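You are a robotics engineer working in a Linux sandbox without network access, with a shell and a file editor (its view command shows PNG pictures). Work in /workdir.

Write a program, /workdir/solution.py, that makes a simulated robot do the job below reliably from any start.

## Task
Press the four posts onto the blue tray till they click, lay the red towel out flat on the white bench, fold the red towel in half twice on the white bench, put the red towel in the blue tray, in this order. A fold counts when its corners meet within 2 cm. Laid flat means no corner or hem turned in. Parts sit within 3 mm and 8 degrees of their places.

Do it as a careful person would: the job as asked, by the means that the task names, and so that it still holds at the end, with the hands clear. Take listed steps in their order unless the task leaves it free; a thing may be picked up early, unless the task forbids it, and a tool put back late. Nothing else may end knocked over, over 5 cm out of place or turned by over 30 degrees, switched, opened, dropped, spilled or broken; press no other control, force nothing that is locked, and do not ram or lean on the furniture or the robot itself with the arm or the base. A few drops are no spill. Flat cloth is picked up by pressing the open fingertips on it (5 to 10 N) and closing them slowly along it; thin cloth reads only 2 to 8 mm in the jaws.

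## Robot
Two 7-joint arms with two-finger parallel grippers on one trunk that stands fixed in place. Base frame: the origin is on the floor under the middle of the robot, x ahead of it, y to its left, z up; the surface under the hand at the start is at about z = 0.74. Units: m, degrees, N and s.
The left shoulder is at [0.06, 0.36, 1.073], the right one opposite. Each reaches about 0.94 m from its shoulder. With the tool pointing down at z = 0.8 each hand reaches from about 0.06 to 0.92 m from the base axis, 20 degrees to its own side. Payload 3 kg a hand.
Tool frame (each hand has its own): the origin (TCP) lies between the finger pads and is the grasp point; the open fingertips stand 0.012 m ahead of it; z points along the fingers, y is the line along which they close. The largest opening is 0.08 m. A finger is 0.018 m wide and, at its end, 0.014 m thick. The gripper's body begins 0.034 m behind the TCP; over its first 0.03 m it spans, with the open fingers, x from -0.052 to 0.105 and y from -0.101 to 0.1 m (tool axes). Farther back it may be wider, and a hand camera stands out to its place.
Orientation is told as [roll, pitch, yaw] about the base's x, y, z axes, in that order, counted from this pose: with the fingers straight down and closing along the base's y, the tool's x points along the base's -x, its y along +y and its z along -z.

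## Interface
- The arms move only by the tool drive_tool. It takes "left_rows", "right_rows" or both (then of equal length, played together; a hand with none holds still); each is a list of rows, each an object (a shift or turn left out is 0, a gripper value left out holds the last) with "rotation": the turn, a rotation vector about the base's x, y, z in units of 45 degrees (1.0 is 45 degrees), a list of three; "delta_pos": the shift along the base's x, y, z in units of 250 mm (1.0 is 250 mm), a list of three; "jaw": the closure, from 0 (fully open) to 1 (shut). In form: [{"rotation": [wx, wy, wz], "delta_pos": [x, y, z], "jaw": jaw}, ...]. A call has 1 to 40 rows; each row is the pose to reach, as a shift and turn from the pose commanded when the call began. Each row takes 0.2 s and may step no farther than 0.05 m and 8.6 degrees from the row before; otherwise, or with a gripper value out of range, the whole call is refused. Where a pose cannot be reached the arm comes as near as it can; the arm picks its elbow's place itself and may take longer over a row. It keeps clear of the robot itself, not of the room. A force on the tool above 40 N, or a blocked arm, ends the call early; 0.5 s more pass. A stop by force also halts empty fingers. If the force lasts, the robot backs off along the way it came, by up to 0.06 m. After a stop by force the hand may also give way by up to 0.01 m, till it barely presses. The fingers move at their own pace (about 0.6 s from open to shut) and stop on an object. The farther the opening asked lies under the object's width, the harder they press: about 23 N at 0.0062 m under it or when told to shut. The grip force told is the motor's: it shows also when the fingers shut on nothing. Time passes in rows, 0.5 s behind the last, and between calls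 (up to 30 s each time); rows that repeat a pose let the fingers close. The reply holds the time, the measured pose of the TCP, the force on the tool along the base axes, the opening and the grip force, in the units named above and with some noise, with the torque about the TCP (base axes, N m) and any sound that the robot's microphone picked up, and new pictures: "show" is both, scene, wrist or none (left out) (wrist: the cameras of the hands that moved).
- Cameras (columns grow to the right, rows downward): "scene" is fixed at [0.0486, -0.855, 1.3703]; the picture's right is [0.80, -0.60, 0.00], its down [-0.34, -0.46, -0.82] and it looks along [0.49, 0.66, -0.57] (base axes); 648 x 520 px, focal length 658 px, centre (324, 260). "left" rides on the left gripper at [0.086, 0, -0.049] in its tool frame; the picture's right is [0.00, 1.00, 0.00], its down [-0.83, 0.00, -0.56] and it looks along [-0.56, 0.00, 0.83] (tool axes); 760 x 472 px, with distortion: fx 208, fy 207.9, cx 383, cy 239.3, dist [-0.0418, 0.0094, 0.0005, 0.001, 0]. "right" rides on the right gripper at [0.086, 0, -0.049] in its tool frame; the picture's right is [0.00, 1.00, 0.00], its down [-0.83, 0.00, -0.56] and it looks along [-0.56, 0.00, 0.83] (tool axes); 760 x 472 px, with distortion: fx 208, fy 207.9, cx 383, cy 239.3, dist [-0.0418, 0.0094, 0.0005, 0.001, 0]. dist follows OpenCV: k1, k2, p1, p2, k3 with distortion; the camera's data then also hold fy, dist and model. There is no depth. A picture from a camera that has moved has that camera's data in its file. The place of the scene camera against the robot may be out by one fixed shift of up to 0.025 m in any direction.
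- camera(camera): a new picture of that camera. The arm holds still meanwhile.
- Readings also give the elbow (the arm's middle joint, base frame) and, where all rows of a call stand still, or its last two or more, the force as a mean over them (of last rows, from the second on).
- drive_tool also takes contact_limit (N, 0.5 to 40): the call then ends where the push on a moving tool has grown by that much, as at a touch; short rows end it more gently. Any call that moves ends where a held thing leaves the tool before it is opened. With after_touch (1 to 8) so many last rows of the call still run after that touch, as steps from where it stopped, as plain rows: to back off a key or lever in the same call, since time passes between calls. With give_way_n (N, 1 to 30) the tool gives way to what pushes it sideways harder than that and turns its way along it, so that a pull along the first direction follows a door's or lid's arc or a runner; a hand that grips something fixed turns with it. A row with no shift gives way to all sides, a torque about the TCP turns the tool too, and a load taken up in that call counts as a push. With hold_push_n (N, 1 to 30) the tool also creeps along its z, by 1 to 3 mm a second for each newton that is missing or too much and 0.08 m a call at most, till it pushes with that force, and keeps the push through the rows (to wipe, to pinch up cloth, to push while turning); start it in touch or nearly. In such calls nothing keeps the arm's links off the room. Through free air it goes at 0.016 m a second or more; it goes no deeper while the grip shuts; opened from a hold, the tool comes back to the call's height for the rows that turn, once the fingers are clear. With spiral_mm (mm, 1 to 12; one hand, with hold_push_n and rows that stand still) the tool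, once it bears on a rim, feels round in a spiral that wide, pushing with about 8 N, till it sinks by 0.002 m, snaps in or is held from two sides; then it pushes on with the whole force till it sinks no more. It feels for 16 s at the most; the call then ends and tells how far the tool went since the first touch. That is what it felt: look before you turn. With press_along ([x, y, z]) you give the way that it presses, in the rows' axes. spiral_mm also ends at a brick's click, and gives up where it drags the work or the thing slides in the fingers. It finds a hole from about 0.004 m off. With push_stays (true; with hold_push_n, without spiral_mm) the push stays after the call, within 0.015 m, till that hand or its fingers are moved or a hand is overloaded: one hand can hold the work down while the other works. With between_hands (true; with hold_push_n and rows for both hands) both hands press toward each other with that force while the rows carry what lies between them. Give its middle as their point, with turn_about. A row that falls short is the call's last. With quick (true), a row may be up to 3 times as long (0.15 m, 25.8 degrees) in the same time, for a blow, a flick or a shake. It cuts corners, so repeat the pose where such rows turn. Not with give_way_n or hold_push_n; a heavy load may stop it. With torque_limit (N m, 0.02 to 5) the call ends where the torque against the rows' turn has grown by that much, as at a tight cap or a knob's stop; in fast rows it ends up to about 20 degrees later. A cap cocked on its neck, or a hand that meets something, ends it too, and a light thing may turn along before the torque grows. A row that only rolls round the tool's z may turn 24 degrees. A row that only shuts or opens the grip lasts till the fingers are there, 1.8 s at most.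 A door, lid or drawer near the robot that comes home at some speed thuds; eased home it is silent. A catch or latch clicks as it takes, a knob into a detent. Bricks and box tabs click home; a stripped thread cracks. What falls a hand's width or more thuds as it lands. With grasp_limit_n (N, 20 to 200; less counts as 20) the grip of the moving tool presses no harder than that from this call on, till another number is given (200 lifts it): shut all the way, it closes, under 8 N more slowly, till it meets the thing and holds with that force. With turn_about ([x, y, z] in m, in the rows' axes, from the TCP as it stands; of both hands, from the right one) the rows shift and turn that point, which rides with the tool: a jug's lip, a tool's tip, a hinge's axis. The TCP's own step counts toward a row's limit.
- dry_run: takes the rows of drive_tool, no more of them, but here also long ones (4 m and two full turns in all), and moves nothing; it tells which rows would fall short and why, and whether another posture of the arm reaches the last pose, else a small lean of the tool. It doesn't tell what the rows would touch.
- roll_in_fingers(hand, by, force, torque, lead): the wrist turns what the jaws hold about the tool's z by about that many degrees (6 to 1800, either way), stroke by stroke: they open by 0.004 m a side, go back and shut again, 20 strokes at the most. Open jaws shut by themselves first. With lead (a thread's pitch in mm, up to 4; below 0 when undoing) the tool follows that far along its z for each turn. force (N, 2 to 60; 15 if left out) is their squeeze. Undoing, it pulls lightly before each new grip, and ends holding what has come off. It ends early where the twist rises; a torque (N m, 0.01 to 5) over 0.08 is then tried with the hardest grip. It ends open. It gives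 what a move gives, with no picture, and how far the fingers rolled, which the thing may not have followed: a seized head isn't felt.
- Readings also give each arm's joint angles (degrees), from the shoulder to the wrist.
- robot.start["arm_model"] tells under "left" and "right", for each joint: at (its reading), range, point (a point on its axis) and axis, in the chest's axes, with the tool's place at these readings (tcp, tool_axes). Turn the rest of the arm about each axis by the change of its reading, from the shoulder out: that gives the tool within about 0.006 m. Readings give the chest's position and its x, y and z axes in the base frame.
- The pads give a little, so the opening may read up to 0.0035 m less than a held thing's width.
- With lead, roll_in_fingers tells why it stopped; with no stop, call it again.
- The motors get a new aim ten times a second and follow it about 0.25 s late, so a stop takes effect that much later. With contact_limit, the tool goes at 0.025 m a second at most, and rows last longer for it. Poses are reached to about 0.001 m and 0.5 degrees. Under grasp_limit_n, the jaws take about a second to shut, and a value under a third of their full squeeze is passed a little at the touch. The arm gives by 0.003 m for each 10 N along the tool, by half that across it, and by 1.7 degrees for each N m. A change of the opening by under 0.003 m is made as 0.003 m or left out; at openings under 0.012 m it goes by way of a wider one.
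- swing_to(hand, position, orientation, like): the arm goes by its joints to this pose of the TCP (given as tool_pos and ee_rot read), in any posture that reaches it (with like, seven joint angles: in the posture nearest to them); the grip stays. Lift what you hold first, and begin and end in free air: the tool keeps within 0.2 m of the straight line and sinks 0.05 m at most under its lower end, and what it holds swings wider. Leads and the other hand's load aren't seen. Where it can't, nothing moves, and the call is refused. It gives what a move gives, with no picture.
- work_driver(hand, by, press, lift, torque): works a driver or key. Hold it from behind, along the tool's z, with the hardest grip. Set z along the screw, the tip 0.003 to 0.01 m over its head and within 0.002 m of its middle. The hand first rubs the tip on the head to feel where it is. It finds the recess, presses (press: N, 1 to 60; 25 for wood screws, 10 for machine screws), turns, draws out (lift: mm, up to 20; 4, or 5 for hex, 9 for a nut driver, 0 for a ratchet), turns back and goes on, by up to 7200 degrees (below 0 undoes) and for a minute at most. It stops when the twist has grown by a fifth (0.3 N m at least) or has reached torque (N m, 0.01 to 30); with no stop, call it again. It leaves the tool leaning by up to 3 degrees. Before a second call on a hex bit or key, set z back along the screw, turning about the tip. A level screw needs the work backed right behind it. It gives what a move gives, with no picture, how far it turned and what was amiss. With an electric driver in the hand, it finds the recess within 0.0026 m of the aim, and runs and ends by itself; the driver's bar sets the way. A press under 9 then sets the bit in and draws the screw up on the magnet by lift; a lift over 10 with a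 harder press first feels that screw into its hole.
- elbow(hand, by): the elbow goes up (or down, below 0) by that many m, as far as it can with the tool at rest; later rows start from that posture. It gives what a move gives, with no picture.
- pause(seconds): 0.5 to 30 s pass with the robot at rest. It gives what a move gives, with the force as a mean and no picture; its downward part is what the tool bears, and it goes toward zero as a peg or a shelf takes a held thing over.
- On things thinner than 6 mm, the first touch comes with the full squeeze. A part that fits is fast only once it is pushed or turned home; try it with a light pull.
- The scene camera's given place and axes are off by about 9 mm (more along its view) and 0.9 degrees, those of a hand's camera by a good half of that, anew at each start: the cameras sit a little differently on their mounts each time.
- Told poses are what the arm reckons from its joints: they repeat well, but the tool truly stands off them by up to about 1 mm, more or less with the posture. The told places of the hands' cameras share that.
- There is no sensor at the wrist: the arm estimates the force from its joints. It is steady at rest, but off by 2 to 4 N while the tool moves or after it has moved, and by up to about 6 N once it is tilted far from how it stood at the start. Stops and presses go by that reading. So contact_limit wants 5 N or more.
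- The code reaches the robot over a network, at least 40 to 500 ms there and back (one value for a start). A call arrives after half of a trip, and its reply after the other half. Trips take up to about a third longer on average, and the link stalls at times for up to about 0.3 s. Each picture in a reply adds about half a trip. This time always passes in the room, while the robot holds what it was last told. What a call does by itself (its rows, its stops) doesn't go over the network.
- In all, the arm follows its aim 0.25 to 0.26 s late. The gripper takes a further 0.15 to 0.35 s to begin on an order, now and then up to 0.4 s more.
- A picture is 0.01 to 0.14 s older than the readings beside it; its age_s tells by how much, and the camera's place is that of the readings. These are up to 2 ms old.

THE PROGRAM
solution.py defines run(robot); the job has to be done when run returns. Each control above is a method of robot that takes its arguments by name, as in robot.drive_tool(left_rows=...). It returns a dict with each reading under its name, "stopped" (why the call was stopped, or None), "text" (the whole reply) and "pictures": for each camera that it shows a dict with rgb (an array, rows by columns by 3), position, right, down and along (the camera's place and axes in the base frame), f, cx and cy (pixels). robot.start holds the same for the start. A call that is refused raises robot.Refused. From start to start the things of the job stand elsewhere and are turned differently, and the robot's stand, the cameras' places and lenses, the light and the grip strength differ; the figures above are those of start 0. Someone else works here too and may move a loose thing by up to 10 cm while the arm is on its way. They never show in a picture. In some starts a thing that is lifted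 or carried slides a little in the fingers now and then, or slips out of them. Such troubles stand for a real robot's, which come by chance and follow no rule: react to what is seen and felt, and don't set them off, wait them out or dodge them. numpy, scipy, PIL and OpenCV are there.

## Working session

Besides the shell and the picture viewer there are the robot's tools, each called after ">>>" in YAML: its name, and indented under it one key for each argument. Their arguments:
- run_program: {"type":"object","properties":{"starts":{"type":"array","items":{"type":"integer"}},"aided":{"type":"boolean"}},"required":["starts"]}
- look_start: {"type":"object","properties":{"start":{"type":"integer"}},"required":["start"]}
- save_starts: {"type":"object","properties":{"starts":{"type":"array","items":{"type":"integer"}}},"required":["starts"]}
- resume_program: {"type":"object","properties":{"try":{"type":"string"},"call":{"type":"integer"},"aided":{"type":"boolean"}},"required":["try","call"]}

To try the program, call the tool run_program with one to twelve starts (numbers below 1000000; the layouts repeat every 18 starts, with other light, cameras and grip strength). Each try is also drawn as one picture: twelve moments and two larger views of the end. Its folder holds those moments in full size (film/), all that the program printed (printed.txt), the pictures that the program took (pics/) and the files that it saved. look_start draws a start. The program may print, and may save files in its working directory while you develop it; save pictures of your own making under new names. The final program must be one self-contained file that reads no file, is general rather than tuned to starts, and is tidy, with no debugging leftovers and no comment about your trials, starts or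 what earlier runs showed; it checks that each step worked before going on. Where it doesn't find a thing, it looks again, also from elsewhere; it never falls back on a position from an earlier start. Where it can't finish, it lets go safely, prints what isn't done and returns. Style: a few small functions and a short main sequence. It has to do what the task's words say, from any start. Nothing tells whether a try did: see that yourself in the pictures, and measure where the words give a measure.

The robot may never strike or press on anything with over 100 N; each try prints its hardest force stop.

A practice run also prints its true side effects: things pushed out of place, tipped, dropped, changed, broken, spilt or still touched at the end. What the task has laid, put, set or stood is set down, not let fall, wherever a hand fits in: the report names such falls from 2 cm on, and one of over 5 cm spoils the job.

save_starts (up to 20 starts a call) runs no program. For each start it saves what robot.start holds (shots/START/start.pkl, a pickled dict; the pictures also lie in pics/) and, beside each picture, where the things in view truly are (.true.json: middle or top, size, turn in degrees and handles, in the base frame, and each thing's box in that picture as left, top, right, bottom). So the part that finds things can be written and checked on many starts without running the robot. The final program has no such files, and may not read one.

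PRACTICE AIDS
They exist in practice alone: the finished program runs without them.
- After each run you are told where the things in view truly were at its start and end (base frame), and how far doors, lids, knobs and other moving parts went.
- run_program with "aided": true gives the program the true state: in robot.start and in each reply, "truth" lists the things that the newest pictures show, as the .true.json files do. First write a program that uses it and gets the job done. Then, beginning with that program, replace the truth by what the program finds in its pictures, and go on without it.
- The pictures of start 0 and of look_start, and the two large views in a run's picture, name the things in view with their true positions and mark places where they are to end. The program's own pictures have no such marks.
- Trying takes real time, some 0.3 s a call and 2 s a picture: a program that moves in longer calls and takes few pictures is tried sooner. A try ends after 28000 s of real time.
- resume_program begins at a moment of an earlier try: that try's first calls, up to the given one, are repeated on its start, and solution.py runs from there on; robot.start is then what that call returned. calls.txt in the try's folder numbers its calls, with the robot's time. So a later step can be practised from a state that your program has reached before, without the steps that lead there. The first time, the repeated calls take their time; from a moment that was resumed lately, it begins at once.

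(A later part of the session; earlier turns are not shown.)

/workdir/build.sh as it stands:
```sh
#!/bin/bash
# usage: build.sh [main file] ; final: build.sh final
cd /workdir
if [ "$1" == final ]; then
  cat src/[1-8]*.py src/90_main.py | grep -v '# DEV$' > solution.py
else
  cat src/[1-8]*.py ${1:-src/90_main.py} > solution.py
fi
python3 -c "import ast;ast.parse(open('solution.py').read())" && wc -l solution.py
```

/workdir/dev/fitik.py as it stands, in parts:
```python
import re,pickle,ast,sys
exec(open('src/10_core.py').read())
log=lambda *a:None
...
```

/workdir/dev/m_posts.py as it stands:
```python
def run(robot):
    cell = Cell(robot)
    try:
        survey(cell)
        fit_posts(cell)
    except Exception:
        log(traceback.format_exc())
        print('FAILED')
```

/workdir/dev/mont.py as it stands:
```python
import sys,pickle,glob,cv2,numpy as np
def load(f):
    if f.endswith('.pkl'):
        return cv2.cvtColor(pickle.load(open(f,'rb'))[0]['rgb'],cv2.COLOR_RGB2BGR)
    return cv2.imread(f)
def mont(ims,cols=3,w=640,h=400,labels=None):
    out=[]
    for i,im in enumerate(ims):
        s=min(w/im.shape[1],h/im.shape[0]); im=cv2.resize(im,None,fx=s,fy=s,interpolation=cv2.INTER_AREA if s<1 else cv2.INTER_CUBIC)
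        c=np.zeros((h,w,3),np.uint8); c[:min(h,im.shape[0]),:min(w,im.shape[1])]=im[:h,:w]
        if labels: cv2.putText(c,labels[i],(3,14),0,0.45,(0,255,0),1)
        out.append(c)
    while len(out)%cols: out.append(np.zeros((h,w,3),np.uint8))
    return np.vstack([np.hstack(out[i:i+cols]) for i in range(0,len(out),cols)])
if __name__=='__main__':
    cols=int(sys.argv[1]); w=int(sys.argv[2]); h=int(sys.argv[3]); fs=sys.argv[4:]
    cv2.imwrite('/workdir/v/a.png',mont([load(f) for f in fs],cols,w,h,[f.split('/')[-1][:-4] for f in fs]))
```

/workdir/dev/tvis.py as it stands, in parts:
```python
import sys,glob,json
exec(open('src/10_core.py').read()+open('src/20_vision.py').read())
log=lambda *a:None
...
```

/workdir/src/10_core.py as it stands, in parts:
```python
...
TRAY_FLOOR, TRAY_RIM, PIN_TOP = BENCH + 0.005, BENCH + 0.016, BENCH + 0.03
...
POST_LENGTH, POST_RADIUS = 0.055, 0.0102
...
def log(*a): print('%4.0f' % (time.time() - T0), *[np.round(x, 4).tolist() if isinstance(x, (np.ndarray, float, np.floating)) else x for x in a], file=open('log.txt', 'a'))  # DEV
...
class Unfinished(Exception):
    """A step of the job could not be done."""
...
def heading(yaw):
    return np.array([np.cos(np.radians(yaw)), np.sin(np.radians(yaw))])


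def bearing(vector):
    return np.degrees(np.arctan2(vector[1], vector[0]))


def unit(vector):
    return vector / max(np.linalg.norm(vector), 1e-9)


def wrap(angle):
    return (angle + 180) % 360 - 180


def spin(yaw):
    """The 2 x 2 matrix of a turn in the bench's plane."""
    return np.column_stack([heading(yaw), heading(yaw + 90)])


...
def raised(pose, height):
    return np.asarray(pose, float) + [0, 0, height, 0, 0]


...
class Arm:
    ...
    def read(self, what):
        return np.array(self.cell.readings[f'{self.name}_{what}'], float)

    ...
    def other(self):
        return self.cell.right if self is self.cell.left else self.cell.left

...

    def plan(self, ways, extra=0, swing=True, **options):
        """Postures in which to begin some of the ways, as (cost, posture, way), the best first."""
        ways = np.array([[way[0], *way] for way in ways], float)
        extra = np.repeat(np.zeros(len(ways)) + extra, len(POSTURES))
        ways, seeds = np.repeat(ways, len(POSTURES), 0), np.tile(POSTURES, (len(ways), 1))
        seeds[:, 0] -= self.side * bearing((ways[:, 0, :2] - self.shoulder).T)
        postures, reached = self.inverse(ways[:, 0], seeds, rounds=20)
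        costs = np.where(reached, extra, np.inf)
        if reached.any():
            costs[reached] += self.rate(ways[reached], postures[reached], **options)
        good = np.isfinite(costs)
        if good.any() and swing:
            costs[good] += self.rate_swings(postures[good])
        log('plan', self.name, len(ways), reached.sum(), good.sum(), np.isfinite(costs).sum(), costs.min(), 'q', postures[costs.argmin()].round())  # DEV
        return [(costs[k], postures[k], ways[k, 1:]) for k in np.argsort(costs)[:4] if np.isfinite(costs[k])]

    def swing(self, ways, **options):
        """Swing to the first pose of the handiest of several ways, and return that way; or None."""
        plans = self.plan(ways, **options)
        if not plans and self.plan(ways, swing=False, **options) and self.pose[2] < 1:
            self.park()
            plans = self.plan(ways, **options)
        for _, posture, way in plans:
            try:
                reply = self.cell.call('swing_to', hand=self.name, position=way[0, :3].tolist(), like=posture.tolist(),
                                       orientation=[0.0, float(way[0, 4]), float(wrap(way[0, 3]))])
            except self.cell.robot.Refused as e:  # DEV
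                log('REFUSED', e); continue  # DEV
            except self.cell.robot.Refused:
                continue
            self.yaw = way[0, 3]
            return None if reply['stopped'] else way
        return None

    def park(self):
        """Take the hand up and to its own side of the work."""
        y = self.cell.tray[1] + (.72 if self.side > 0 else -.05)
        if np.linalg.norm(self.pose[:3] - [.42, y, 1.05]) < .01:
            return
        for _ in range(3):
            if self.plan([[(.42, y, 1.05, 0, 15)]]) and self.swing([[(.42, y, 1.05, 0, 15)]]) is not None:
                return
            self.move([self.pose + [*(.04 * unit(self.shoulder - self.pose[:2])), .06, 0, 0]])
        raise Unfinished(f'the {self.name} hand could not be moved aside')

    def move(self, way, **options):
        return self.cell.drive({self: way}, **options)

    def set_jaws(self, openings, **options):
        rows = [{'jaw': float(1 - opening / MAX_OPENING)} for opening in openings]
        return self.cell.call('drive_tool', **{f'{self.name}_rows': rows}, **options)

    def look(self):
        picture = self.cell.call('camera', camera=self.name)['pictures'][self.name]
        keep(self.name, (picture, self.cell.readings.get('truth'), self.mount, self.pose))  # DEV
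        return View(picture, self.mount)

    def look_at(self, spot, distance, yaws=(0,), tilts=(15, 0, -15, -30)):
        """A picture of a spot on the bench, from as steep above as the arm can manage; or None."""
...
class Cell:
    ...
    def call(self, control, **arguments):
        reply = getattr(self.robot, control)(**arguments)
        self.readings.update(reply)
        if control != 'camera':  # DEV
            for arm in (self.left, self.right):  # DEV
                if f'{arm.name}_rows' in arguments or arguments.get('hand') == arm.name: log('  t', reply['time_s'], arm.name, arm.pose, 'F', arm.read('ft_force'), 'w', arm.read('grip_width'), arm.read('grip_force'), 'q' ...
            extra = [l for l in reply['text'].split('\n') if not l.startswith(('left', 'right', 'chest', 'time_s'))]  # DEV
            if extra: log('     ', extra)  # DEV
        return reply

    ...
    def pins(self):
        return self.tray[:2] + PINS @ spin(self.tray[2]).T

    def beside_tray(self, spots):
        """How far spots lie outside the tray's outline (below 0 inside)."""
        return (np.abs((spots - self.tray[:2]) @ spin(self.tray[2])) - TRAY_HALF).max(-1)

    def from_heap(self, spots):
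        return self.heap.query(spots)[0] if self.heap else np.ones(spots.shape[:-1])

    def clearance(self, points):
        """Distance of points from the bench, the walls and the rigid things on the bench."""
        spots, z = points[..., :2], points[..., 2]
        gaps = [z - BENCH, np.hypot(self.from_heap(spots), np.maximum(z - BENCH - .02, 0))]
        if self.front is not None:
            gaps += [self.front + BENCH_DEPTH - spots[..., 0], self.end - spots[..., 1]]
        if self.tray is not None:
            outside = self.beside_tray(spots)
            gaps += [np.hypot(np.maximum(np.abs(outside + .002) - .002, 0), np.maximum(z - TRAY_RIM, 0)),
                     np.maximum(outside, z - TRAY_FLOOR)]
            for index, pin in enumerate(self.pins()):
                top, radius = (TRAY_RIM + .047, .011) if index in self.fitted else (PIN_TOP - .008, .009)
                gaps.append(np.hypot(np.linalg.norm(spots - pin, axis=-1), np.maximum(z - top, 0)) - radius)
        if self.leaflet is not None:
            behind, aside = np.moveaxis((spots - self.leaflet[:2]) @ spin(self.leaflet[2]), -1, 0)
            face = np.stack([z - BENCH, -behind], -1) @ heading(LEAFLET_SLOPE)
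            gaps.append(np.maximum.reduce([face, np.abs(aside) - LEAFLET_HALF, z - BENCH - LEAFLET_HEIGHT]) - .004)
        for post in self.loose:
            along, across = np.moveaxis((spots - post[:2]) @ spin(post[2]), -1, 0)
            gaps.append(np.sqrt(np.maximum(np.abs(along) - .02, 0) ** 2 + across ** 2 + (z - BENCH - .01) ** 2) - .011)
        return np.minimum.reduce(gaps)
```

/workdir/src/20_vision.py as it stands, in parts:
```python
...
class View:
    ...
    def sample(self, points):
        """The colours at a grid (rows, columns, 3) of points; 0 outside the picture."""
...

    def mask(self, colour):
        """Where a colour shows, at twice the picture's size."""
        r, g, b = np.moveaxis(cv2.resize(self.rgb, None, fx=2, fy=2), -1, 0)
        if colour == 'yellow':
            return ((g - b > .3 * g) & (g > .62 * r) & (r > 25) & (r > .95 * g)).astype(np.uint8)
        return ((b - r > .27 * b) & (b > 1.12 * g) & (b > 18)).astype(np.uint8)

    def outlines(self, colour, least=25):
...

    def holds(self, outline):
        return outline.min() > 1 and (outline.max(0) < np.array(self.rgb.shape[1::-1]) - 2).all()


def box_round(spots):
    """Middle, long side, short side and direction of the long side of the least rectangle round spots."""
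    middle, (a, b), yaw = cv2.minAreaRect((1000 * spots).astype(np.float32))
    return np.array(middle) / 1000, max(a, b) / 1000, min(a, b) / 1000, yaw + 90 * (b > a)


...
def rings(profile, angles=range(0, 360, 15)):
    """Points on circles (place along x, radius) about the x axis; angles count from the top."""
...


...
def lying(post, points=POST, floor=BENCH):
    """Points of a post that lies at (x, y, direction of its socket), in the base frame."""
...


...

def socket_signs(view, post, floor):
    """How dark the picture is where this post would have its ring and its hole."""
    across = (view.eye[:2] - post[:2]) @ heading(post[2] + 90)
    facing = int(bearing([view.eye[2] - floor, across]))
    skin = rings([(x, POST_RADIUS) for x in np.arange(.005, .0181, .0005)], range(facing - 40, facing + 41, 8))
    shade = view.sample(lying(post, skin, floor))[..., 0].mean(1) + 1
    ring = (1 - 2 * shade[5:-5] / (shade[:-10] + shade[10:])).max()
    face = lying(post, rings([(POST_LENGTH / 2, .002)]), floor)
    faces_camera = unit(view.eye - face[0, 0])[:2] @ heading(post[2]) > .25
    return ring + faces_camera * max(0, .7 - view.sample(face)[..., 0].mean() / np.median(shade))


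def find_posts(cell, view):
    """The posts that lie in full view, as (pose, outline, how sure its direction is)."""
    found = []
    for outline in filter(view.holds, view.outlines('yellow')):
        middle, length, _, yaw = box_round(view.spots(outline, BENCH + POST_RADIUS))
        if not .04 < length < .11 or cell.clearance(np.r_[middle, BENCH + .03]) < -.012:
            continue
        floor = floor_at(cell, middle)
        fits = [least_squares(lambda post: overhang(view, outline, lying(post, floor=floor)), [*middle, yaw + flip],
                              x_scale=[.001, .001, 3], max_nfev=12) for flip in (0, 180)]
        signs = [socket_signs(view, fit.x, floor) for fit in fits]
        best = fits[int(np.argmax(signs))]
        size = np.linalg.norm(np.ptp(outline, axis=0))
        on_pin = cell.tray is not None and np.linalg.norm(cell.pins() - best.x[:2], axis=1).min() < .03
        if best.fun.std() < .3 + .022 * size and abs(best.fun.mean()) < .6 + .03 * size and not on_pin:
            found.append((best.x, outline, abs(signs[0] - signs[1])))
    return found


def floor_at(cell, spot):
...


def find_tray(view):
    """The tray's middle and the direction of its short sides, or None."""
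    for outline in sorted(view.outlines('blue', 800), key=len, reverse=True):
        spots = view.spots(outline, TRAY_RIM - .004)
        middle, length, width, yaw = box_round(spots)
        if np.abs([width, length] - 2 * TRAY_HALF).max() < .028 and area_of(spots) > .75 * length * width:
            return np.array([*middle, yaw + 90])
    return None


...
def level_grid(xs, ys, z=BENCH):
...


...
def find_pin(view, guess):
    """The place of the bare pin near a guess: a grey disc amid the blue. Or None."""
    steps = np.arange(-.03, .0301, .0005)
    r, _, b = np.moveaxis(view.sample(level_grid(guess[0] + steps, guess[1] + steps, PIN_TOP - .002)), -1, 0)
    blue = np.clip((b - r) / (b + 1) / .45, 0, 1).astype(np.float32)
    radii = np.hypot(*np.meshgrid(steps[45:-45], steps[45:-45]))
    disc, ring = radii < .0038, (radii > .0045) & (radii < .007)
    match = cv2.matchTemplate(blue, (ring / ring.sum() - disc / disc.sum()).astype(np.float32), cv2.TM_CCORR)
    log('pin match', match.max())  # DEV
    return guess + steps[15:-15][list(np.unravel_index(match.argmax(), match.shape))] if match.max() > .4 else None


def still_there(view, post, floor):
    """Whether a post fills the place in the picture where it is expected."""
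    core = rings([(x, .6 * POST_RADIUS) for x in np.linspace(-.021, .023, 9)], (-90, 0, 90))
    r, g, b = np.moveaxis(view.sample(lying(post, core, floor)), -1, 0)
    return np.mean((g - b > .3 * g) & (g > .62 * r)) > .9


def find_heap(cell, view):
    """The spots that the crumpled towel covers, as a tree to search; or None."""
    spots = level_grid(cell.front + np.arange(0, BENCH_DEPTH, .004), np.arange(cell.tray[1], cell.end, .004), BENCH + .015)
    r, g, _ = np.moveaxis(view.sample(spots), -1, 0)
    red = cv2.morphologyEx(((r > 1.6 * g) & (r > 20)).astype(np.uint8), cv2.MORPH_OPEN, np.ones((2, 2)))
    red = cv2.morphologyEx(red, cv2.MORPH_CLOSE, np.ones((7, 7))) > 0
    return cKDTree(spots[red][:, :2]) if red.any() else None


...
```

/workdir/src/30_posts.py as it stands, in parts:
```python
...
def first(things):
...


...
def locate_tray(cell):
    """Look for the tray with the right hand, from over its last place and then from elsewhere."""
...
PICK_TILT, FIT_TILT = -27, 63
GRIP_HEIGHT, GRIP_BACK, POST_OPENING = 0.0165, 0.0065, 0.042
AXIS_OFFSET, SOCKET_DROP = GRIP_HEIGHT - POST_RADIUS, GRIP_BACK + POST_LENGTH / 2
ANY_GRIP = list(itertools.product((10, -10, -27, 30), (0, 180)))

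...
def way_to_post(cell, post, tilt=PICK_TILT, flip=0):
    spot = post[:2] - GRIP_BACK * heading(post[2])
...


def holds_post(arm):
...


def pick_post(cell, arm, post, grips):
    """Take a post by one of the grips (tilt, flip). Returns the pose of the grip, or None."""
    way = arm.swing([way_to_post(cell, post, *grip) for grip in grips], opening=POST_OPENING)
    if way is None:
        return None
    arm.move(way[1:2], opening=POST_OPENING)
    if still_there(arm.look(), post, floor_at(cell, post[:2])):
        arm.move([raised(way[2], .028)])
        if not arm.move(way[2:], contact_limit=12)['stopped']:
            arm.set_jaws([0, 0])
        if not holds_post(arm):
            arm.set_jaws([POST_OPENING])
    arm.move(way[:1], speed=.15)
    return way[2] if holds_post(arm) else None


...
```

```bash
cd /workdir && python3 - <<'EOF'
s=open('src/20_vision.py').read()
a=s.index("def socket_signs("); b=s.index("def find_posts(")
s=s[:a]+'''def socket_signs(view, post, floor):
    """How plainly the picture shows this post's ring, and its hole where that faces the camera."""
    facing = int(bearing([view.eye[2] - floor, (view.eye[:2] - post[:2]) @ heading(post[2] + 90)]))
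    skin = rings([(x, POST_RADIUS) for x in np.arange(.005, .0181, .0005)], range(facing - 40, facing + 41, 8))
    shade = view.sample(lying(post, skin, floor))[..., 0].mean(1) + 1
    ring = (1 - 2 * shade[5:-5] / (shade[:-10] + shade[10:])).max()
    hole = lying(post, rings([(POST_LENGTH / 2, .002)]), floor)
    shown = unit(view.eye - hole[0, 0])[:2] @ heading(post[2])
    darkness = 1 - view.sample(hole)[..., 0].mean() / np.median(shade)
    return min(ring, .04), np.clip(shown - .15, 0, .3) * (darkness - .18 - .4 * shown)


'''+s[b:]
s=s.replace("signs = [socket_signs(view, fit.x, floor) for fit in fits]","signs = [sum(socket_signs(view, fit.x, floor)) - .15 * fit.fun.std() for fit in fits]")
a=s.index("def still_there("); b=s.index("def find_heap(")
s=s[:a]+'''def shows_yellow(view, points):
    """Whether a post's colour fills the places of a grid of points in the picture."""
    return np.mean(is_yellow(view.sample(points))) > .9


'''+s[b:]
a=s.index("    def mask(self, colour):"); b=s.index("    def holds(self, outline):")
s=s[:a]+'''    def outlines(self, has_colour, least=25):
        mask = has_colour(cv2.resize(self.rgb, None, fx=2, fy=2)).astype(np.uint8)
        found = cv2.findContours(mask, cv2.RETR_EXTERNAL, cv2.CHAIN_APPROX_NONE)[0]
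        return [outline[:, 0] / 2 - .25 for outline in found if cv2.contourArea(outline) >= 4 * least]

'''+s[b:]
s=s.replace("def box_round(spots):",'''def is_yellow(rgb):
    r, g, b = np.moveaxis(rgb, -1, 0)
    return (g - b > .3 * g) & (g > .62 * r) & (r > 25) & (r > .95 * g)


def is_blue(rgb):
    r, g, b = np.moveaxis(rgb, -1, 0)
    return (b - r > .27 * b) & (b > 1.12 * g) & (b > 18)


def box_round(spots):''')
s=s.replace("outlines('yellow'","outlines(is_yellow").replace("outlines('blue'","outlines(is_blue").replace("match.max() > .4 ","match.max() > .5 ")
open('src/20_vision.py','w').write(s)

s=open('src/10_core.py').read()
s=s.replace("""        if self.front is not None:
            gaps +=""","""        for arm in (self.left, self.right):
            gaps.append(np.hypot(np.linalg.norm(spots - arm.shoulder, axis=-1), np.maximum(z - 1.1, 0)) - .115)
        if self.front is not None:
            gaps +=""")
s=s.replace("def plan(self, ways, extra=0, swing=True, **options):","def plan(self, ways, extra=0, swing=True, worst=4, **options):")
s=s.replace("        good = np.isfinite(costs)\n","        good = costs - extra < worst\n        costs[~good] = np.inf\n")
a=s.index("    def swing(self, ways"); b=s.index("    def move(self, way, **options):")
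s=s[:a]+'''    def swing(self, ways, **options):
        """Swing to the first pose of the handiest of several ways, and return that way; or None."""
        plans = self.plan(ways, **options)
        if not plans and self.pose[2] < 1.04 and self.plan(ways, swing=False, **options):
            self.park()
            plans = self.plan(ways, **options)
        return self.take_up(plans)

    def take_up(self, plans):
        for _, posture, way in plans:
            try:
                reply = self.cell.call('swing_to', hand=self.name, position=way[0, :3].tolist(), like=posture.tolist(),
                                       orientation=[0.0, float(way[0, 4]), float(wrap(way[0, 3]))])
            except self.cell.robot.Refused as e:  # DEV
                log('REFUSED', e); continue  # DEV
            except self.cell.robot.Refused:
                continue
            self.yaw = way[0, 3]
            return None if reply['stopped'] else way
        return None

    def park(self):
        """Take the hand up and to its own side of the work."""
        home = np.array([.42, self.cell.tray[1] + (.72 if self.side > 0 else -.05), 1.05, 0, 15])
        if np.linalg.norm((self.pose - home)[:3]) < .01 or self.take_up(self.plan([[home]])) is not None:
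            return
        self.move([[*self.pose[:2], max(1, self.pose[2]), self.pose[3], 15]])
        if self.take_up(self.plan([[home]]) + self.plan([[home]], swing=False)) is None:
            raise Unfinished(f'the {self.name} hand could not be moved aside')

'''+s[b:]
open('src/10_core.py','w').write(s)

s=open('src/30_posts.py').read()
a=s.index("def pick_post(")
s=s[:a]+'''def take_post(cell, arm, post, way):
    """Go down a way and take the post, if it still lies there as believed. Tells whether it is held."""
    arm.move(way[1:2], opening=POST_OPENING)
    view, floor = arm.look(), floor_at(cell, post[:2])
    core = rings([(x, .6 * POST_RADIUS) for x in np.linspace(-.023, .025, 9)], (-90, 0, 90))
    if not shows_yellow(view, lying(post, core, floor)):
        log('The post has moved.')  # DEV
        pass
    elif socket_signs(view, post + [0, 0, 180], floor)[1] > .02:
        cell.loose.append(post + [0, 0, 180])
    else:
        arm.move([raised(way[2], .028)])
        if not arm.move(way[2:], contact_limit=12)['stopped']:
            arm.set_jaws([0, 0])
        if not holds_post(arm):
            arm.set_jaws([POST_OPENING])
    arm.move(way[:1], speed=.15)
    return holds_post(arm)


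def lay_post_down(cell, arm, tilt, flip):
    """Lay the held post on a free spot, turned so that the right hand can take it well. Returns its pose."""
    spots = level_grid(cell.front + np.arange(.08, .34, .04), cell.tray[1] + np.arange(.1, .7, .04))[..., :2].reshape(-1, 2)
    room = np.min([cell.beside_tray(spots), cell.from_heap(spots),
                   *(np.linalg.norm(spots - post[:2], axis=1) for post in cell.loose)], 0)
    reach = np.abs(np.linalg.norm(spots - cell.right.shoulder, axis=1) - .55)
    for spot in spots[np.argsort(.1 * reach - np.minimum(room, .09))[:16]]:
        picks = [way_to_post(cell, np.array([*spot, yaw])) for yaw in range(0, 360, 30)]
        handy = cell.right.plan(picks, swing=False, worst=1, opening=POST_OPENING, alone=True)
        ways = [way_to_post(cell, np.array([*spot, way[0, 3]]), tilt, flip) for _, _, way in handy]
        way = arm.swing(ways, worst=1.5, opening=POST_OPENING) if ways else None
        if way is not None:
            arm.move([raised(way[2], .045)])
            arm.move(way[2:], contact_limit=12)
            arm.set_jaws([.03, POST_OPENING])
            arm.move(way[:1])
            return np.array([*spot, way[0, 3] - flip])
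    raise Unfinished('there is no room to lay a post down')


def held_offset(arm, view):
    """Where the held post stands from the TCP; None unless it stands upright, with its round end up."""
    pose = arm.pose
    top = pose[2] + POST_LENGTH - SOCKET_DROP - .006
    for outline in view.outlines(is_yellow, 600):
        middle, length, width, _ = box_round(view.spots(outline, top))
        if np.linalg.norm(middle - pose[:2]) < .02: log('held', (middle - pose[:2]) @ spin(pose[3]), length, width)  # DEV
        crown = level_grid(middle[0] + np.linspace(-.004, .004, 5), middle[1] + np.linspace(-.004, .004, 5), top)
        if np.linalg.norm(middle - pose[:2]) < .016 and length < 1.15 * width:
            shade = view.sample(crown)[..., 0]
            return middle - pose[:2] if shade.min() > .6 * shade.max() and shows_yellow(view, crown) else None
    return None


def push_home(arm, seat):
    """Lower the post over its pin, feeling for the pin if it lands on it, and press. Tells whether it clicked."""
    arm.move([raised(seat, .04), raised(seat, .022)], speed=.1)
    replies = [arm.move([raised(seat, .005)], speed=.02, contact_limit=8)]
    feel = {'spiral_mm': 4} if arm.pose[2] > seat[2] + .009 else {}
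    for options in ({'hold_push_n': 22, **feel}, {'hold_push_n': 30}):
        if not any('snap' in reply.get('heard', '') for reply in replies) and (feel or arm.pose[2] > seat[2] - .008):
            replies.append(arm.cell.call('drive_tool', right_rows=[{}] * 7, press_along=[0, 0, -1], **options))
            feel = {}
    return any('snap' in reply.get('heard', '') for reply in replies)


def fit_post(cell, index):
    """Press the post in the right hand onto a pin. Tells whether it clicked home."""
    arm = cell.right
    for _ in range(2):
        guess, ways = cell.pins()[index], []
        for yaw in range(0, 360, 10):
            seat = np.array([*(guess + AXIS_OFFSET * heading(yaw)), TRAY_RIM + SOCKET_DROP, yaw, FIT_TILT])
            beside = seat + [*(.045 * heading(yaw)), .04, 0, 0]
            ways.append([raised(beside, .1), beside, raised(seat, .04), seat])
        way = arm.swing(ways, opening=.034)
        if way is None or not holds_post(arm):
            return False
        arm.move(way[1:2])
        view = arm.look()
        pin, offset = find_pin(view, guess), held_offset(arm, view)
        log('pin', pin, guess, offset)  # DEV
        clicked = pin is not None and offset is not None and push_home(arm, np.array([*(pin - offset), *way[-1, 2:]]))
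        if clicked:
            arm.set_jaws([.034, .034])
            cell.fitted.append(index)
        arm.move([[*arm.pose[:2], way[1, 2], *way[1, 3:]], way[0]], speed=.12)
        if pin is not None:
            cell.tray[:2] += pin - guess
            return clicked
        locate_tray(cell)
    return False


def reach_for_post(cell):
    """Swing over the nearest post that can be taken for fitting, else over one that can be taken at all."""
    posts = sorted(cell.loose, key=lambda post: np.linalg.norm(post[:2] - cell.right.shoulder))
    for arm, grips, worst in ((cell.right, FIT_GRIP, 1.3), (cell.right, ANY_GRIP, 2), (cell.left, ANY_GRIP, 2)):
        for post in posts:
            cell.loose = [other for other in posts if other is not post]
            ways = [way_to_post(cell, post, *grip) for grip in grips]
            if arm.plan(ways, swing=False, worst=worst, opening=POST_OPENING, alone=True):
                arm.other.park()
                way = arm.swing(ways, worst=worst, opening=POST_OPENING)
                if way is not None:
                    return arm, post, way, grips is FIT_GRIP
    raise Unfinished(f'{4 - len(cell.fitted)} of the posts could not be found or reached')


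def look_for_posts(cell, last):
    """Look at the loose posts afresh: from close over a spot, and from further round if some are missing."""
    sights = []
    cell.left.park()
    rounds = [(cell.tray[:2] + shift, .36) for shift in ((0, .25), (0, 0), (-.1, .4), (.15, .35))]
    for spot, distance in [(last, .26), *rounds]:
        view = cell.right.look_at(spot, distance, yaws=(-30, 0, 30))
        sights += find_posts(cell, view) if view else []
        cell.loose = []
        for post, _, _ in sorted(sights, key=lambda sight: -len(sight[1])):
            if all(np.linalg.norm(post[:2] - known[:2]) > .018 for known in cell.loose):
                cell.loose.append(post)
        if len(cell.loose) + len(cell.fitted) >= 4:
            break
    log('posts', np.array(cell.loose))  # DEV


def fit_posts(cell):
    """Press the four posts home, the far pins first. A post that lies unhandily is first laid elsewhere."""
    last = cell.tray[:2] + [0, .25]
    for _ in range(18):
        if len(cell.loose) + len(cell.fitted) < 4:
            look_for_posts(cell, last)
        arm, post, way, for_fitting = reach_for_post(cell)
        last = post[:2]
        if take_post(cell, arm, post, way) and for_fitting:
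            bare = set(range(4)) - set(cell.fitted)
            fit_post(cell, max(bare, key=lambda index: np.linalg.norm(cell.pins()[index] - arm.shoulder)))
        if holds_post(arm):
            cell.loose.append(lay_post_down(cell, arm, way[0, 4], way[0, 3] - post[2]))
        if len(cell.fitted) == 4:
            view = locate_tray(cell)
            heights = TRAY_RIM + np.array([[[0, 0, z] for z in (.02, .03, .04)]]) - [TRAY_RIM, TRAY_RIM, 0]
            cell.fitted = [index for index, pin in enumerate(cell.pins()) if shows_yellow(view, heights + [*pin, 0])]
            if len(cell.fitted) == 4:
                return
    raise Unfinished(f'{4 - len(cell.fitted)} of the posts could not be fitted')


'''
s=s.replace("ANY_GRIP = list(itertools.product((10, -10, -27, 30), (0, 180)))","FIT_GRIP, ANY_GRIP = [(PICK_TILT, 0)], list(itertools.product((10, -10, -27, 30), (0, 180)))")
s=s.replace("""            heights = TRAY_RIM + np.array([[[0, 0, z] for z in (.02, .03, .04)]]) - [TRAY_RIM, TRAY_RIM, 0]
            cell.fitted = [index for index, pin in enumerate(cell.pins()) if shows_yellow(view, heights + [*pin, 0])]
""","""            cell.fitted = [index for index, pin in enumerate(cell.pins())
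                           if shows_yellow(view, np.array([[[*pin, TRAY_RIM + z] for z in (.02, .03, .04)]]))]
""")
s=s.replace("""    if not shows_yellow(view, lying(post, core, floor)):
        log('The post has moved.')  # DEV
        pass
    elif socket_signs(view, post + [0, 0, 180], floor)[1] > .02:
        cell.loose.append(post + [0, 0, 180])
    else:
""","""    there = shows_yellow(view, lying(post, core, floor))
    log('there', there, socket_signs(view, post + [0, 0, 180], floor))  # DEV
    if there and socket_signs(view, post + [0, 0, 180], floor)[1] > .02:
        cell.loose.append(post + [0, 0, 180])
    elif there:
""")
open('src/30_posts.py','w').write(s)
EOF
./build.sh dev/m_posts.py; sed -i "s/^        data.append.*/        ok=abs(wrap(p[2]-TP[k,2]))<90\n        if not ok: print('flip',f,p,s,np.linalg.norm(v.eye-np.r_[p[:2],.75]))/; /^pickle.dump/d; /fits=/d" dev/t3.py; python3 dev/t3.py
```

```text
789 solution.py
flip runs/004_start10/p001_left.pkl [ 0.6931 -0.0864 31.1055] 0.0004520450121387326 0.6870608329224032
flip runs/004_start14/p001_left.pkl [ 0.6089  0.016  10.5185] 0.028539750256279257 0.5564032916319749
flip runs/005_start1/p023_right.pkl [ 0.426  -0.0527 46.4924] 0.11928421553046972 0.35347728366876346
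flip runs/005_start1/p023_right.pkl [ 0.4338  0.0486 48.0011] 0.03622916875755939 0.33300753828597696
false runs/006_start3/p019_right.pkl [  0.6769  -0.3761 290.649 ] 0.11407146335523186
false runs/006_start3/p024_right.pkl [  0.6287  -0.1719 276.8394] 0.005672434486025377
flip runs/005_start3/p012_right.pkl [ 0.486  -0.11   97.0965] 0.10567045807815412 0.23230340803119032
flip runs/005_start3/p016_right.pkl [ 0.4863 -0.1097 97.1194] 0.09470136693669912 0.22908119852643893
flip runs/005_start3/p018_right.pkl [ 0.4863 -0.1099 97.0867] 0.08500676820921885 0.22988430435552035
flip runs/005_start3/p020_right.pkl [ 0.4862 -0.1098 97.2855] 0.0909083583946019 0.22931140670552597
flip runs/005_start3/p022_right.pkl [ 0.486  -0.1102 97.0243] 0.09704010311361064 0.22943006572478994
flip runs/005_start3/p024_right.pkl [ 0.4859 -0.1099 97.1896] 0.08653063482320525 0.22867403099332356
```

>>> run_program:
  starts: [0,2,3,9,10,16]

```text
start 0: the program ran to its end; ended at 215 s after 127 calls; force stops 2, the hardest at 40 N; side effects: none; picture: runs/007_start0/film.png
truly, at the start (base frame, m): blue tray middle [0.511, -0.421, 0.755], turned -81.0 degrees; yellow post middle [0.457, -0.068, 0.75], turned -92.0 degrees; yellow post middle [0.501, -0.177, 0.75], turned 47.0 degrees; yellow post middle [0.424, -0.186, 0.75], turned 113.0 degrees; yellow post middle [0.339, -0.104, 0.75], turned 32.0 degrees; red towel middle [0.508, 0.036, 0.758], its own corners [[0.378, -0.022, 0.741], [0.45, 0.011, 0.741], [0.53, -0.005, 0.776], [0.538, 0.159, 0.741]], 22% lying open; white bench top [0.593, 0.02, 0.74], turned 90.0 degrees; towel tray top [0.511, -0.421, 0.745], turned -81.0 degrees; leaflet middle [0.819, -0.322, 0.873], turned -88.0 degrees
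truly, at the end (base frame, m): blue tray middle [0.515, -0.42, 0.755], turned -81.0 degrees; yellow post middle [0.648, -0.283, 0.784], turned 109.0 degrees; yellow post middle [0.685, -0.508, 0.784], turned 131.0 degrees; yellow post middle [0.344, -0.332, 0.784], turned 60.0 degrees; yellow post middle [0.381, -0.557, 0.784], turned 49.0 degrees; red towel middle [0.508, 0.036, 0.758], its own corners [[0.378, -0.022, 0.741], [0.45, 0.011, 0.741], [0.53, -0.005, 0.776], [0.538, 0.159, 0.741]], 22% lying open; white bench top [0.593, 0.02, 0.74], turned 90.0 degrees; towel tray top [0.515, -0.42, 0.745], turned -81.0 degrees; leaflet middle [0.819, -0.322, 0.873], turned -88.0 degrees
FAILED

start 2: the program ran to its end; ended at 215 s after 129 calls; force stops 0; side effects: none; picture: runs/007_start2/film.png
truly, at the start (base frame, m): blue tray middle [0.485, 0.024, 0.755], turned 91.0 degrees; yellow post middle [0.635, 0.401, 0.75], turned -165.0 degrees; yellow post middle [0.315, 0.223, 0.75], turned 173.0 degrees; yellow post middle [0.574, 0.25, 0.75], turned 171.0 degrees; yellow post middle [0.493, 0.204, 0.75], turned -68.0 degrees; red towel middle [0.571, 0.514, 0.759], its own corners [[0.45, 0.432, 0.741], [0.533, 0.49, 0.743], [0.587, 0.521, 0.778], [0.54, 0.683, 0.743]], 25% lying open; white bench top [0.593, 0.47, 0.74], turned 90.0 degrees; towel tray top [0.485, 0.024, 0.745], turned 91.0 degrees; leaflet middle [0.804, 0.18, 0.873], turned -97.0 degrees
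truly, at the end (base frame, m): blue tray middle [0.486, 0.026, 0.755], turned 91.0 degrees; yellow post middle [0.333, -0.09, 0.784], turned -2.0 degrees; yellow post middle [0.331, 0.138, 0.784], turned -120.0 degrees; yellow post middle [0.639, 0.142, 0.784], turned -168.0 degrees; yellow post middle [0.641, -0.086, 0.784], turned -154.0 degrees; red towel middle [0.571, 0.514, 0.759], its own corners [[0.45, 0.432, 0.741], [0.533, 0.49, 0.743], [0.587, 0.521, 0.778], [0.54, 0.683, 0.743]], 25% lying open; white bench top [0.593, 0.47, 0.74], turned 90.0 degrees; towel tray top [0.486, 0.026, 0.745], turned 91.0 degrees; red flush cap middle [0.395, -0.32, 0.748], turned -90.0 degrees; blue jet middle [0.465, -0.33, 0.749], turned -90.0 degrees; blue jet middle [0.525, -0.33, 0.749], turned -90.0 degrees
FAILED

start 3: the program ran to its end; ended at 225 s after 127 calls; force stops 0; side effects: none; picture: runs/007_start3/film.png
truly, at the start (base frame, m): blue tray middle [0.475, -0.282, 0.755], turned 102.0 degrees; yellow post middle [0.449, -0.039, 0.75], turned 166.0 degrees; yellow post middle [0.527, -0.072, 0.75], turned -77.0 degrees; yellow post middle [0.613, -0.063, 0.75], turned -57.0 degrees; yellow post middle [0.508, 0.057, 0.75], turned 66.0 degrees; red towel middle [0.588, 0.222, 0.758], its own corners [[0.455, 0.183, 0.741], [0.529, 0.211, 0.742], [0.582, 0.196, 0.796], [0.636, 0.387, 0.741]], 24% lying open; white bench top [0.593, 0.17, 0.74], turned 90.0 degrees; towel tray top [0.475, -0.282, 0.745], turned 102.0 degrees; leaflet middle [0.783, -0.176, 0.873], turned -89.0 degrees
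truly, at the end (base frame, m): blue tray middle [0.477, -0.28, 0.755], turned 102.0 degrees; yellow post middle [0.605, -0.136, 0.784], turned 147.0 degrees; yellow post middle [0.651, -0.36, 0.784], turned 129.0 degrees; yellow post middle [0.303, -0.199, 0.784], turned 79.0 degrees; yellow post middle [0.35, -0.423, 0.784], turned 7.0 degrees; red towel middle [0.588, 0.222, 0.758], its own corners [[0.455, 0.183, 0.741], [0.529, 0.211, 0.742], [0.582, 0.196, 0.796], [0.636, 0.387, 0.741]], 24% lying open; white bench top [0.593, 0.17, 0.74], turned 90.0 degrees; towel tray top [0.477, -0.28, 0.745], turned 102.0 degrees

start 9: the program ran to its end; ended at 218 s after 138 calls; force stops 0; side effects: none; picture: runs/007_start9/film.png
truly, at the start (base frame, m): blue tray middle [0.524, -0.426, 0.755], turned 154.0 degrees; yellow post middle [0.703, -0.035, 0.75], turned 23.0 degrees; yellow post middle [0.597, -0.113, 0.75], turned 113.0 degrees; yellow post middle [0.515, -0.147, 0.75], turned 94.0 degrees; yellow post middle [0.499, -0.052, 0.75], turned 57.0 degrees; red towel middle [0.589, 0.123, 0.763], its own corners [[0.5, 0.012, 0.741], [0.553, 0.105, 0.741], [0.609, 0.097, 0.798], [0.517, 0.259, 0.741]], 22% lying open; white bench top [0.643, 0.02, 0.74], turned 90.0 degrees; towel tray top [0.524, -0.426, 0.745], turned 154.0 degrees
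truly, at the end (base frame, m): blue tray middle [0.523, -0.425, 0.755], turned 154.0 degrees; yellow post middle [0.353, -0.513, 0.784], turned -133.0 degrees; yellow post middle [0.694, -0.337, 0.784], turned 141.0 degrees; yellow post middle [0.558, -0.614, 0.784], turned -117.0 degrees; yellow post middle [0.489, -0.236, 0.784], turned 79.0 degrees; red towel middle [0.589, 0.123, 0.763], its own corners [[0.5, 0.012, 0.741], [0.553, 0.105, 0.741], [0.609, 0.097, 0.798], [0.517, 0.259, 0.741]], 22% lying open; white bench top [0.643, 0.02, 0.74], turned 90.0 degrees; towel tray top [0.523, -0.425, 0.745], turned 154.0 degrees; leaflet middle [0.876, -0.282, 0.873], turned -93.0 degrees
FAILED

start 10: the program ran to its end; ended at 240 s after 115 calls; force stops 0; side effects: none; picture: runs/007_start10/film.png
truly, at the start (base frame, m): blue tray middle [0.635, -0.325, 0.755], turned -120.0 degrees; yellow post middle [0.82, 0.027, 0.75], turned 130.0 degrees; yellow post middle [0.695, -0.085, 0.75], turned 34.0 degrees; yellow post middle [0.535, -0.028, 0.75], turned 62.0 degrees; yellow post middle [0.686, -0.01, 0.75], turned -70.0 degrees; red towel middle [0.656, 0.204, 0.761], its own corners [[0.557, 0.113, 0.741], [0.626, 0.17, 0.742], [0.712, 0.145, 0.753], [0.641, 0.353, 0.741]], 20% lying open; white bench top [0.743, 0.12, 0.74], turned 90.0 degrees; towel tray top [0.635, -0.325, 0.745], turned -120.0 degrees
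truly, at the end (base frame, m): blue tray middle [0.639, -0.327, 0.755], turned -120.0 degrees; yellow post middle [0.449, -0.348, 0.784], turned 27.0 degrees; yellow post middle [0.563, -0.151, 0.784], turned 71.0 degrees; yellow post middle [0.83, -0.306, 0.784], turned 164.0 degrees; yellow post middle [0.715, -0.503, 0.784], turned 90.0 degrees; red towel middle [0.656, 0.204, 0.761], its own corners [[0.557, 0.113, 0.741], [0.626, 0.17, 0.742], [0.712, 0.145, 0.753], [0.641, 0.353, 0.741]], 20% lying open; white bench top [0.743, 0.12, 0.74], turned 90.0 degrees; towel tray top [0.639, -0.327, 0.745], turned -120.0 degrees; leaflet middle [0.965, -0.243, 0.873], turned -89.0 degrees
FAILED

start 16: the program ran to its end; ended at 212 s after 127 calls; force stops 0; side effects: none; picture: runs/007_start16/film.png
truly, at the start (base frame, m): blue tray middle [0.584, -0.361, 0.755], turned -158.0 degrees; yellow post middle [0.446, 0.048, 0.75], turned -21.0 degrees; yellow post middle [0.573, 0.014, 0.75], turned 138.0 degrees; yellow post middle [0.748, 0.079, 0.75], turned -58.0 degrees; yellow post middle [0.709, -0.011, 0.75], turned -11.0 degrees; red towel middle [0.678, 0.247, 0.762], its own corners [[0.573, 0.178, 0.741], [0.622, 0.208, 0.742], [0.689, 0.227, 0.804], [0.685, 0.401, 0.741]], 23% lying open; white bench top [0.693, 0.17, 0.74], turned 90.0 degrees; towel tray top [0.584, -0.361, 0.745], turned -158.0 degrees; leaflet middle [0.925, -0.126, 0.873], turned -92.0 degrees
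truly, at the end (base frame, m): blue tray middle [0.585, -0.361, 0.755], turned -158.0 degrees; yellow post middle [0.749, -0.46, 0.784], turned 121.0 degrees; yellow post middle [0.631, -0.175, 0.784], turned -97.0 degrees; yellow post middle [0.42, -0.262, 0.784], turned 74.0 degrees; yellow post middle [0.538, -0.547, 0.784], turned -33.0 degrees; red towel middle [0.678, 0.247, 0.762], its own corners [[0.573, 0.178, 0.741], [0.622, 0.208, 0.742], [0.689, 0.227, 0.804], [0.685, 0.401, 0.741]], 23% lying open; white bench top [0.693, 0.17, 0.74], turned 90.0 degrees; towel tray top [0.585, -0.361, 0.745], turned -158.0 degrees; blue jet middle [0.625, -0.63, 0.749], turned -90.0 degrees; blue jet middle [0.565, -0.63, 0.749], turned -90.0 degrees; red flush cap middle [0.495, -0.62, 0.748], turned -90.0 degrees; blue jet middle [0.625, -0.685, 0.749], turned -90.0 degrees; blue jet middle [0.565, -0.685, 0.749], turned -90.0 degrees; red flush cap middle [0.495, -0.685, 0.748], turned -90.0 degrees; leaflet middle [0.925, -0.126, 0.873], turned -92.0 degrees
FAILED
```

```bash
cd /workdir; for s in 0 2 3 9 10 16; do echo == $s; sed -n '/calibrated/,$p' runs/007_start$s/log.txt | grep -v -e kept -e ' plan ' -e '  t ' -e 'pin match' -e '^ *File' -e '~~' | cut -c1-130 | sed 's/stopped in row/STOP/' | grep -v -e 'there True' -e ' pin \[' | head -40; done
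```

```text
== 0
  44 calibrated [-0.0005, 0.0032, 0.0112, -0.007, -0.0036, 0.0019, -0.0009, 0.0026, -0.0022, 0.0008, -0.009, -0.0021] [8, 8, 8, 8]
  51 tray [0.5128, -0.4206, 99.1241] leaflet [0.7325, -0.3286, 2.4716]
  80 held [-0.0051, 0.0003] 0.0217 0.0204
  87       ['heard: snap']
 122 held [-0.004, -0.0] 0.0214 0.0208
 132       ['heard: snap']
 169 held [-0.006, 0.0003] 0.0213 0.0207
 179       ['heard: snap']
 241 held [-0.0048, -0.0] 0.021 0.0209
 252       ['heard: snap']
 262 tray [0.5154, -0.4197, 99.3895] leaflet [0.7325, -0.3286, 2.4716]
 276 posts [[0.3389, -0.3632, 262.2719], [0.6738, -0.3076, 312.6384]]
 284       ['stops so far: 1, the hardest at 40 N', 'STOP 1 (right hand): the force on the tool passed its limit at 40 N
 285       ['stops so far: 1, the hardest at 40 N', "STOP 1 (right hand): the force on the tool changed by as much as wa
 287       ['stops so far: 1, the hardest at 40 N']
 288       ['stops so far: 1, the hardest at 40 N']
 292       ['stops so far: 1, the hardest at 40 N']
 297       ['stops so far: 1, the hardest at 40 N']
 302       ['stops so far: 1, the hardest at 40 N']
 309       ['stops so far: 1, the hardest at 40 N']
 311 posts [[0.3393, -0.3627, 262.3247], [0.69, -0.5384, 277.4616], [0.6749, -0.3083, 314.3305]]
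 315       ['stops so far: 1, the hardest at 40 N']
 317       ['stops so far: 1, the hardest at 40 N']
 320       ['stops so far: 2, the hardest at 40 N', 'STOP 1 (right hand): the force on the tool passed its limit at 40 N
 323       ['stops so far: 2, the hardest at 40 N', "STOP 1 (right hand): the force on the tool changed by as much as wa
 325       ['stops so far: 2, the hardest at 40 N']
 328       ['stops so far: 2, the hardest at 40 N']
 328 Traceback (most recent call last):
    fit_posts(cell)
    arm, post, way, for_fitting = reach_for_post(cell)
    raise Unfinished(f'{4 - len(cell.fitted)} of the posts could not be found or reached')
<run_path>.Unfinished: 2 of the posts could not be found or reached

== 2
  38 calibrated [0.0023, 0.0018, -0.0051, -0.0033, 0.0041, -0.002, 0.0006, 0.0078, -0.0046, 0.0061, 0.0105, -0.0015] [6, 4, 6, 6] 
  42 tray [0.4857, 0.024, 90.8671] leaflet [0.7012, 0.1831, -4.6971]
  49 there False (np.float32(0.0014138818), np.float64(-0.11859448466090416))
  60 posts [[0.5742, 0.2488, 350.6065], [0.5147, 0.2573, 103.644], [0.6352, 0.4009, 14.7045], [0.3145, 0.2226, 354.4512]]
  74 REFUSED it found no way there; nothing moved
  74 REFUSED it found no way there; nothing moved
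  75 REFUSED it found no way there; nothing moved
  89 held [-0.0043, -0.001] 0.0222 0.021
  98       ['heard: snap']
 133 held [-0.0046, -0.0021] 0.0219 0.0202
 142       ['heard: snap']
 209 held [-0.0046, -0.0008] 0.0218 0.0216
 217       ['heard: snap']
 281 held [-0.0038, -0.0009] 0.0211 0.0201
 293       ['heard: snap']
 305 tray [0.4868, 0.0256, 90.7025] leaflet [0.7012, 0.1831, -4.6971]
 315 posts [[0.3215, -0.1289, 248.7951], [0.6639, 0.1236, 323.623], [0.6526, -0.1182, 288.8597]]
 324 there False (0.04, np.float64(-0.0))
 329 Traceback (most recent call last):
    fit_posts(cell)
    arm, post, way, for_fitting = reach_for_post(cell)
    raise Unfinished(f'{4 - len(cell.fitted)} of the posts could not be found or reached')
<run_path>.Unfinished: 2 of the posts could not be found or reached

== 3
  46 calibrated [0.0008, 0.0023, 0.0051, -0.0023, 0.0055, 0.0029, 0.0016, -0.006, 0.0028, 0.0052, 0.0019, 0.0049] [8, 8, 8, 8] [[0
  51 tray [0.4764, -0.2817, 101.9578] leaflet [0.7034, -0.1832, 3.1669]
  74 held [-0.005, -0.0009] 0.0214 0.0198
  82       ['heard: snap']
 130 there False (np.float32(0.006503701), np.float64(-0.02063647016388594))
 138 posts [[0.4185, 0.0539, 180.2363], [0.6151, -0.0625, 122.9176], [0.5095, 0.0576, 246.596]]
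 166 held [0.0128, -0.0145] 0.0131 0.0103
 166 held [-0.0058, -0.0003] 0.0212 0.0204
 175       ['heard: snap']
 239 held [-0.0037, -0.0011] 0.0216 0.0205
 247       ['heard: snap']
 306 held [-0.0044, -0.0007] 0.0204 0.0198
 319       ['heard: snap']
 330 tray [0.479, -0.2788, 102.0596] leaflet [0.6924, -0.1722, 3.6641]
== 9
  39 calibrated [-0.001, -0.002, 0.0106, -0.0009, 0.017, -0.0031, 0.0068, 0.0031, 0.0023, 0.0044, 0.003, 0.0006] [8, 8, 8, 8] [[0.
  44 tray [0.5247, -0.4274, 154.1264] leaflet [0.7923, -0.2839, -4.4273]
  72 held [-0.0044, -0.0006] 0.0217 0.0211
  79       ['heard: snap']
 145 held [-0.0043, 0.0005] 0.0217 0.0213
 145 pin None [0.5589, -0.6142] [-0.0032, -0.0029]
 154 tray [0.5255, -0.4267, 154.0524] leaflet [0.7915, -0.2786, 4.1176]
 165 held [-0.0053, 0.0014] 0.0223 0.0209
 174       ['heard: snap']
 234 held [-0.0036, -0.0001] 0.0214 0.0211
 243       ['heard: snap']
 253 there False (np.float32(0.0036762953), np.float64(0.0))
 258 posts [[0.6085, -0.0598, 202.2695]]
 284 held [-0.0059, 0.0009] 0.0217 0.0208
 284 pin None [0.3547, -0.5132] [-0.0056, -0.0022]
 293 tray [0.525, -0.4268, 153.9363] leaflet [0.7919, -0.2791, 4.0868]
 303 held [-0.0065, 0.0014] 0.0216 0.0211
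 316       ['heard: snap']
 328 tray [0.5239, -0.4266, 153.8162] leaflet [0.7919, -0.2791, 4.0868]
 355 posts []
 355 Traceback (most recent call last):
    fit_posts(cell)
    arm, post, way, for_fitting = reach_for_post(cell)
    raise Unfinished(f'{4 - len(cell.fitted)} of the posts could not be found or reached')
<run_path>.Unfinished: 1 of the posts could not be found or reached

== 10
  45 calibrated [-0.0006, 0.0048, -0.0053, -0.0086, 0.0014, 0.0005, -0.0013, -0.0017, -0.0145, -0.0005, -0.0101, -0.0021] [8, 8, 8
  50 tray [0.6359, -0.3247, 239.9622] leaflet [0.8479, -0.2399, -3.3192]
  80 held [-0.0074, 0.0003] 0.0213 0.0203
  92       ['heard: snap']
 132 held [-0.0073, -0.0] 0.0214 0.0205
 143       ['heard: snap']
 212 held [-0.012, -0.0006] 0.0205 0.0195
 216       ["STOP 3 (right hand): the force on the tool changed by as much as was asked; the commanded pose now lies on 
 226       ['the right tool went since the first touch: [0.0013, -0.0028, -0.0151]', 'heard: snap', 'STOP 7 (right hand)
 312 held [-0.0059, -0.0001] 0.0212 0.0201
 326       ['heard: snap']
 340 tray [0.6397, -0.3254, 239.6824] leaflet [0.8479, -0.2399, -3.3192]
 351 posts [[0.4363, -0.3771, 240.6252]]
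 351 Traceback (most recent call last):
    fit_posts(cell)
    arm, post, way, for_fitting = reach_for_post(cell)
    raise Unfinished(f'{4 - len(cell.fitted)} of the posts could not be found or reached')
<run_path>.Unfinished: 1 of the posts could not be found or reached

== 16
  42 calibrated [0.0, -0.004, 0.004, 0.0017, 0.0023, 0.0051, -0.0031, -0.0003, 0.0011, 0.002, 0.008, -0.0018] [8, 8, 8, 8] [[0.573
  48 tray [0.5839, -0.361, 202.4859] leaflet [0.8432, -0.1266, -4.4243]
  64 posts [[0.4465, 0.0492, 159.7263], [0.6399, -0.0114, 322.1265], [0.7099, -0.0101, 168.7944], [0.7499, 0.0802, 121.8529]]
  89 held [-0.0053, -0.0013] 0.0215 0.0202
 100       ['heard: snap']
 132 held [-0.0047, -0.0] 0.0217 0.0201
 141       ['heard: snap']
 208 held [-0.0048, -0.0005] 0.0218 0.0208
 218       ['heard: snap']
 281 held [-0.0046, -0.0018] 0.0209 0.0201
 291       ['heard: snap']
 303 tray [0.5849, -0.3606, 202.0202] leaflet [0.8432, -0.1266, -4.4243]
 316 posts [[0.571, -1.3083, 277.7409]]
 316 Traceback (most recent call last):
    fit_posts(cell)
    arm, post, way, for_fitting = reach_for_post(cell)
    raise Unfinished(f'{4 - len(cell.fitted)} of the posts could not be found or reached')
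<run_path>.Unfinished: 1 of the posts could not be found or reached
```

```bash
cd /workdir && grep -B3 'pin None' runs/007_start9/log.txt | cut -c1-100; grep -B2 'held \[-0.012' runs/007_start10/log.txt| cut -c1-100; python3 dev/mont.py 2 760 472 $(grep -B3 'pin None' runs/007_start9/log.txt | grep kept | awk '{printf "runs/007_start9/p%03d_right.pkl ",$3}') $(grep -B2 'held \[-0.012' runs/007_start10/log.txt | grep kept | awk '{printf "runs/007_start10/p%03d_right.pkl ",$3}') $(grep -B2 '340 tray' runs/007_start10/log.txt | grep kept | awk '{printf "runs/007_start10/p%03d_right.pkl ",$3}')
```

```text
 145 kept 15 right
 145 pin match 0.39559999108314514
 145 held [-0.0043, 0.0005] 0.0217 0.0213
 145 pin None [0.5589, -0.6142] [-0.0032, -0.0029]
--
 284 kept 24 right
 284 pin match 0.4733000099658966
 284 held [-0.0059, 0.0009] 0.0217 0.0208
 284 pin None [0.3547, -0.5132] [-0.0056, -0.0022]
 212 kept 17 right
 212 pin match 0.5224000215530396
 212 held [-0.012, -0.0006] 0.0205 0.0195
```

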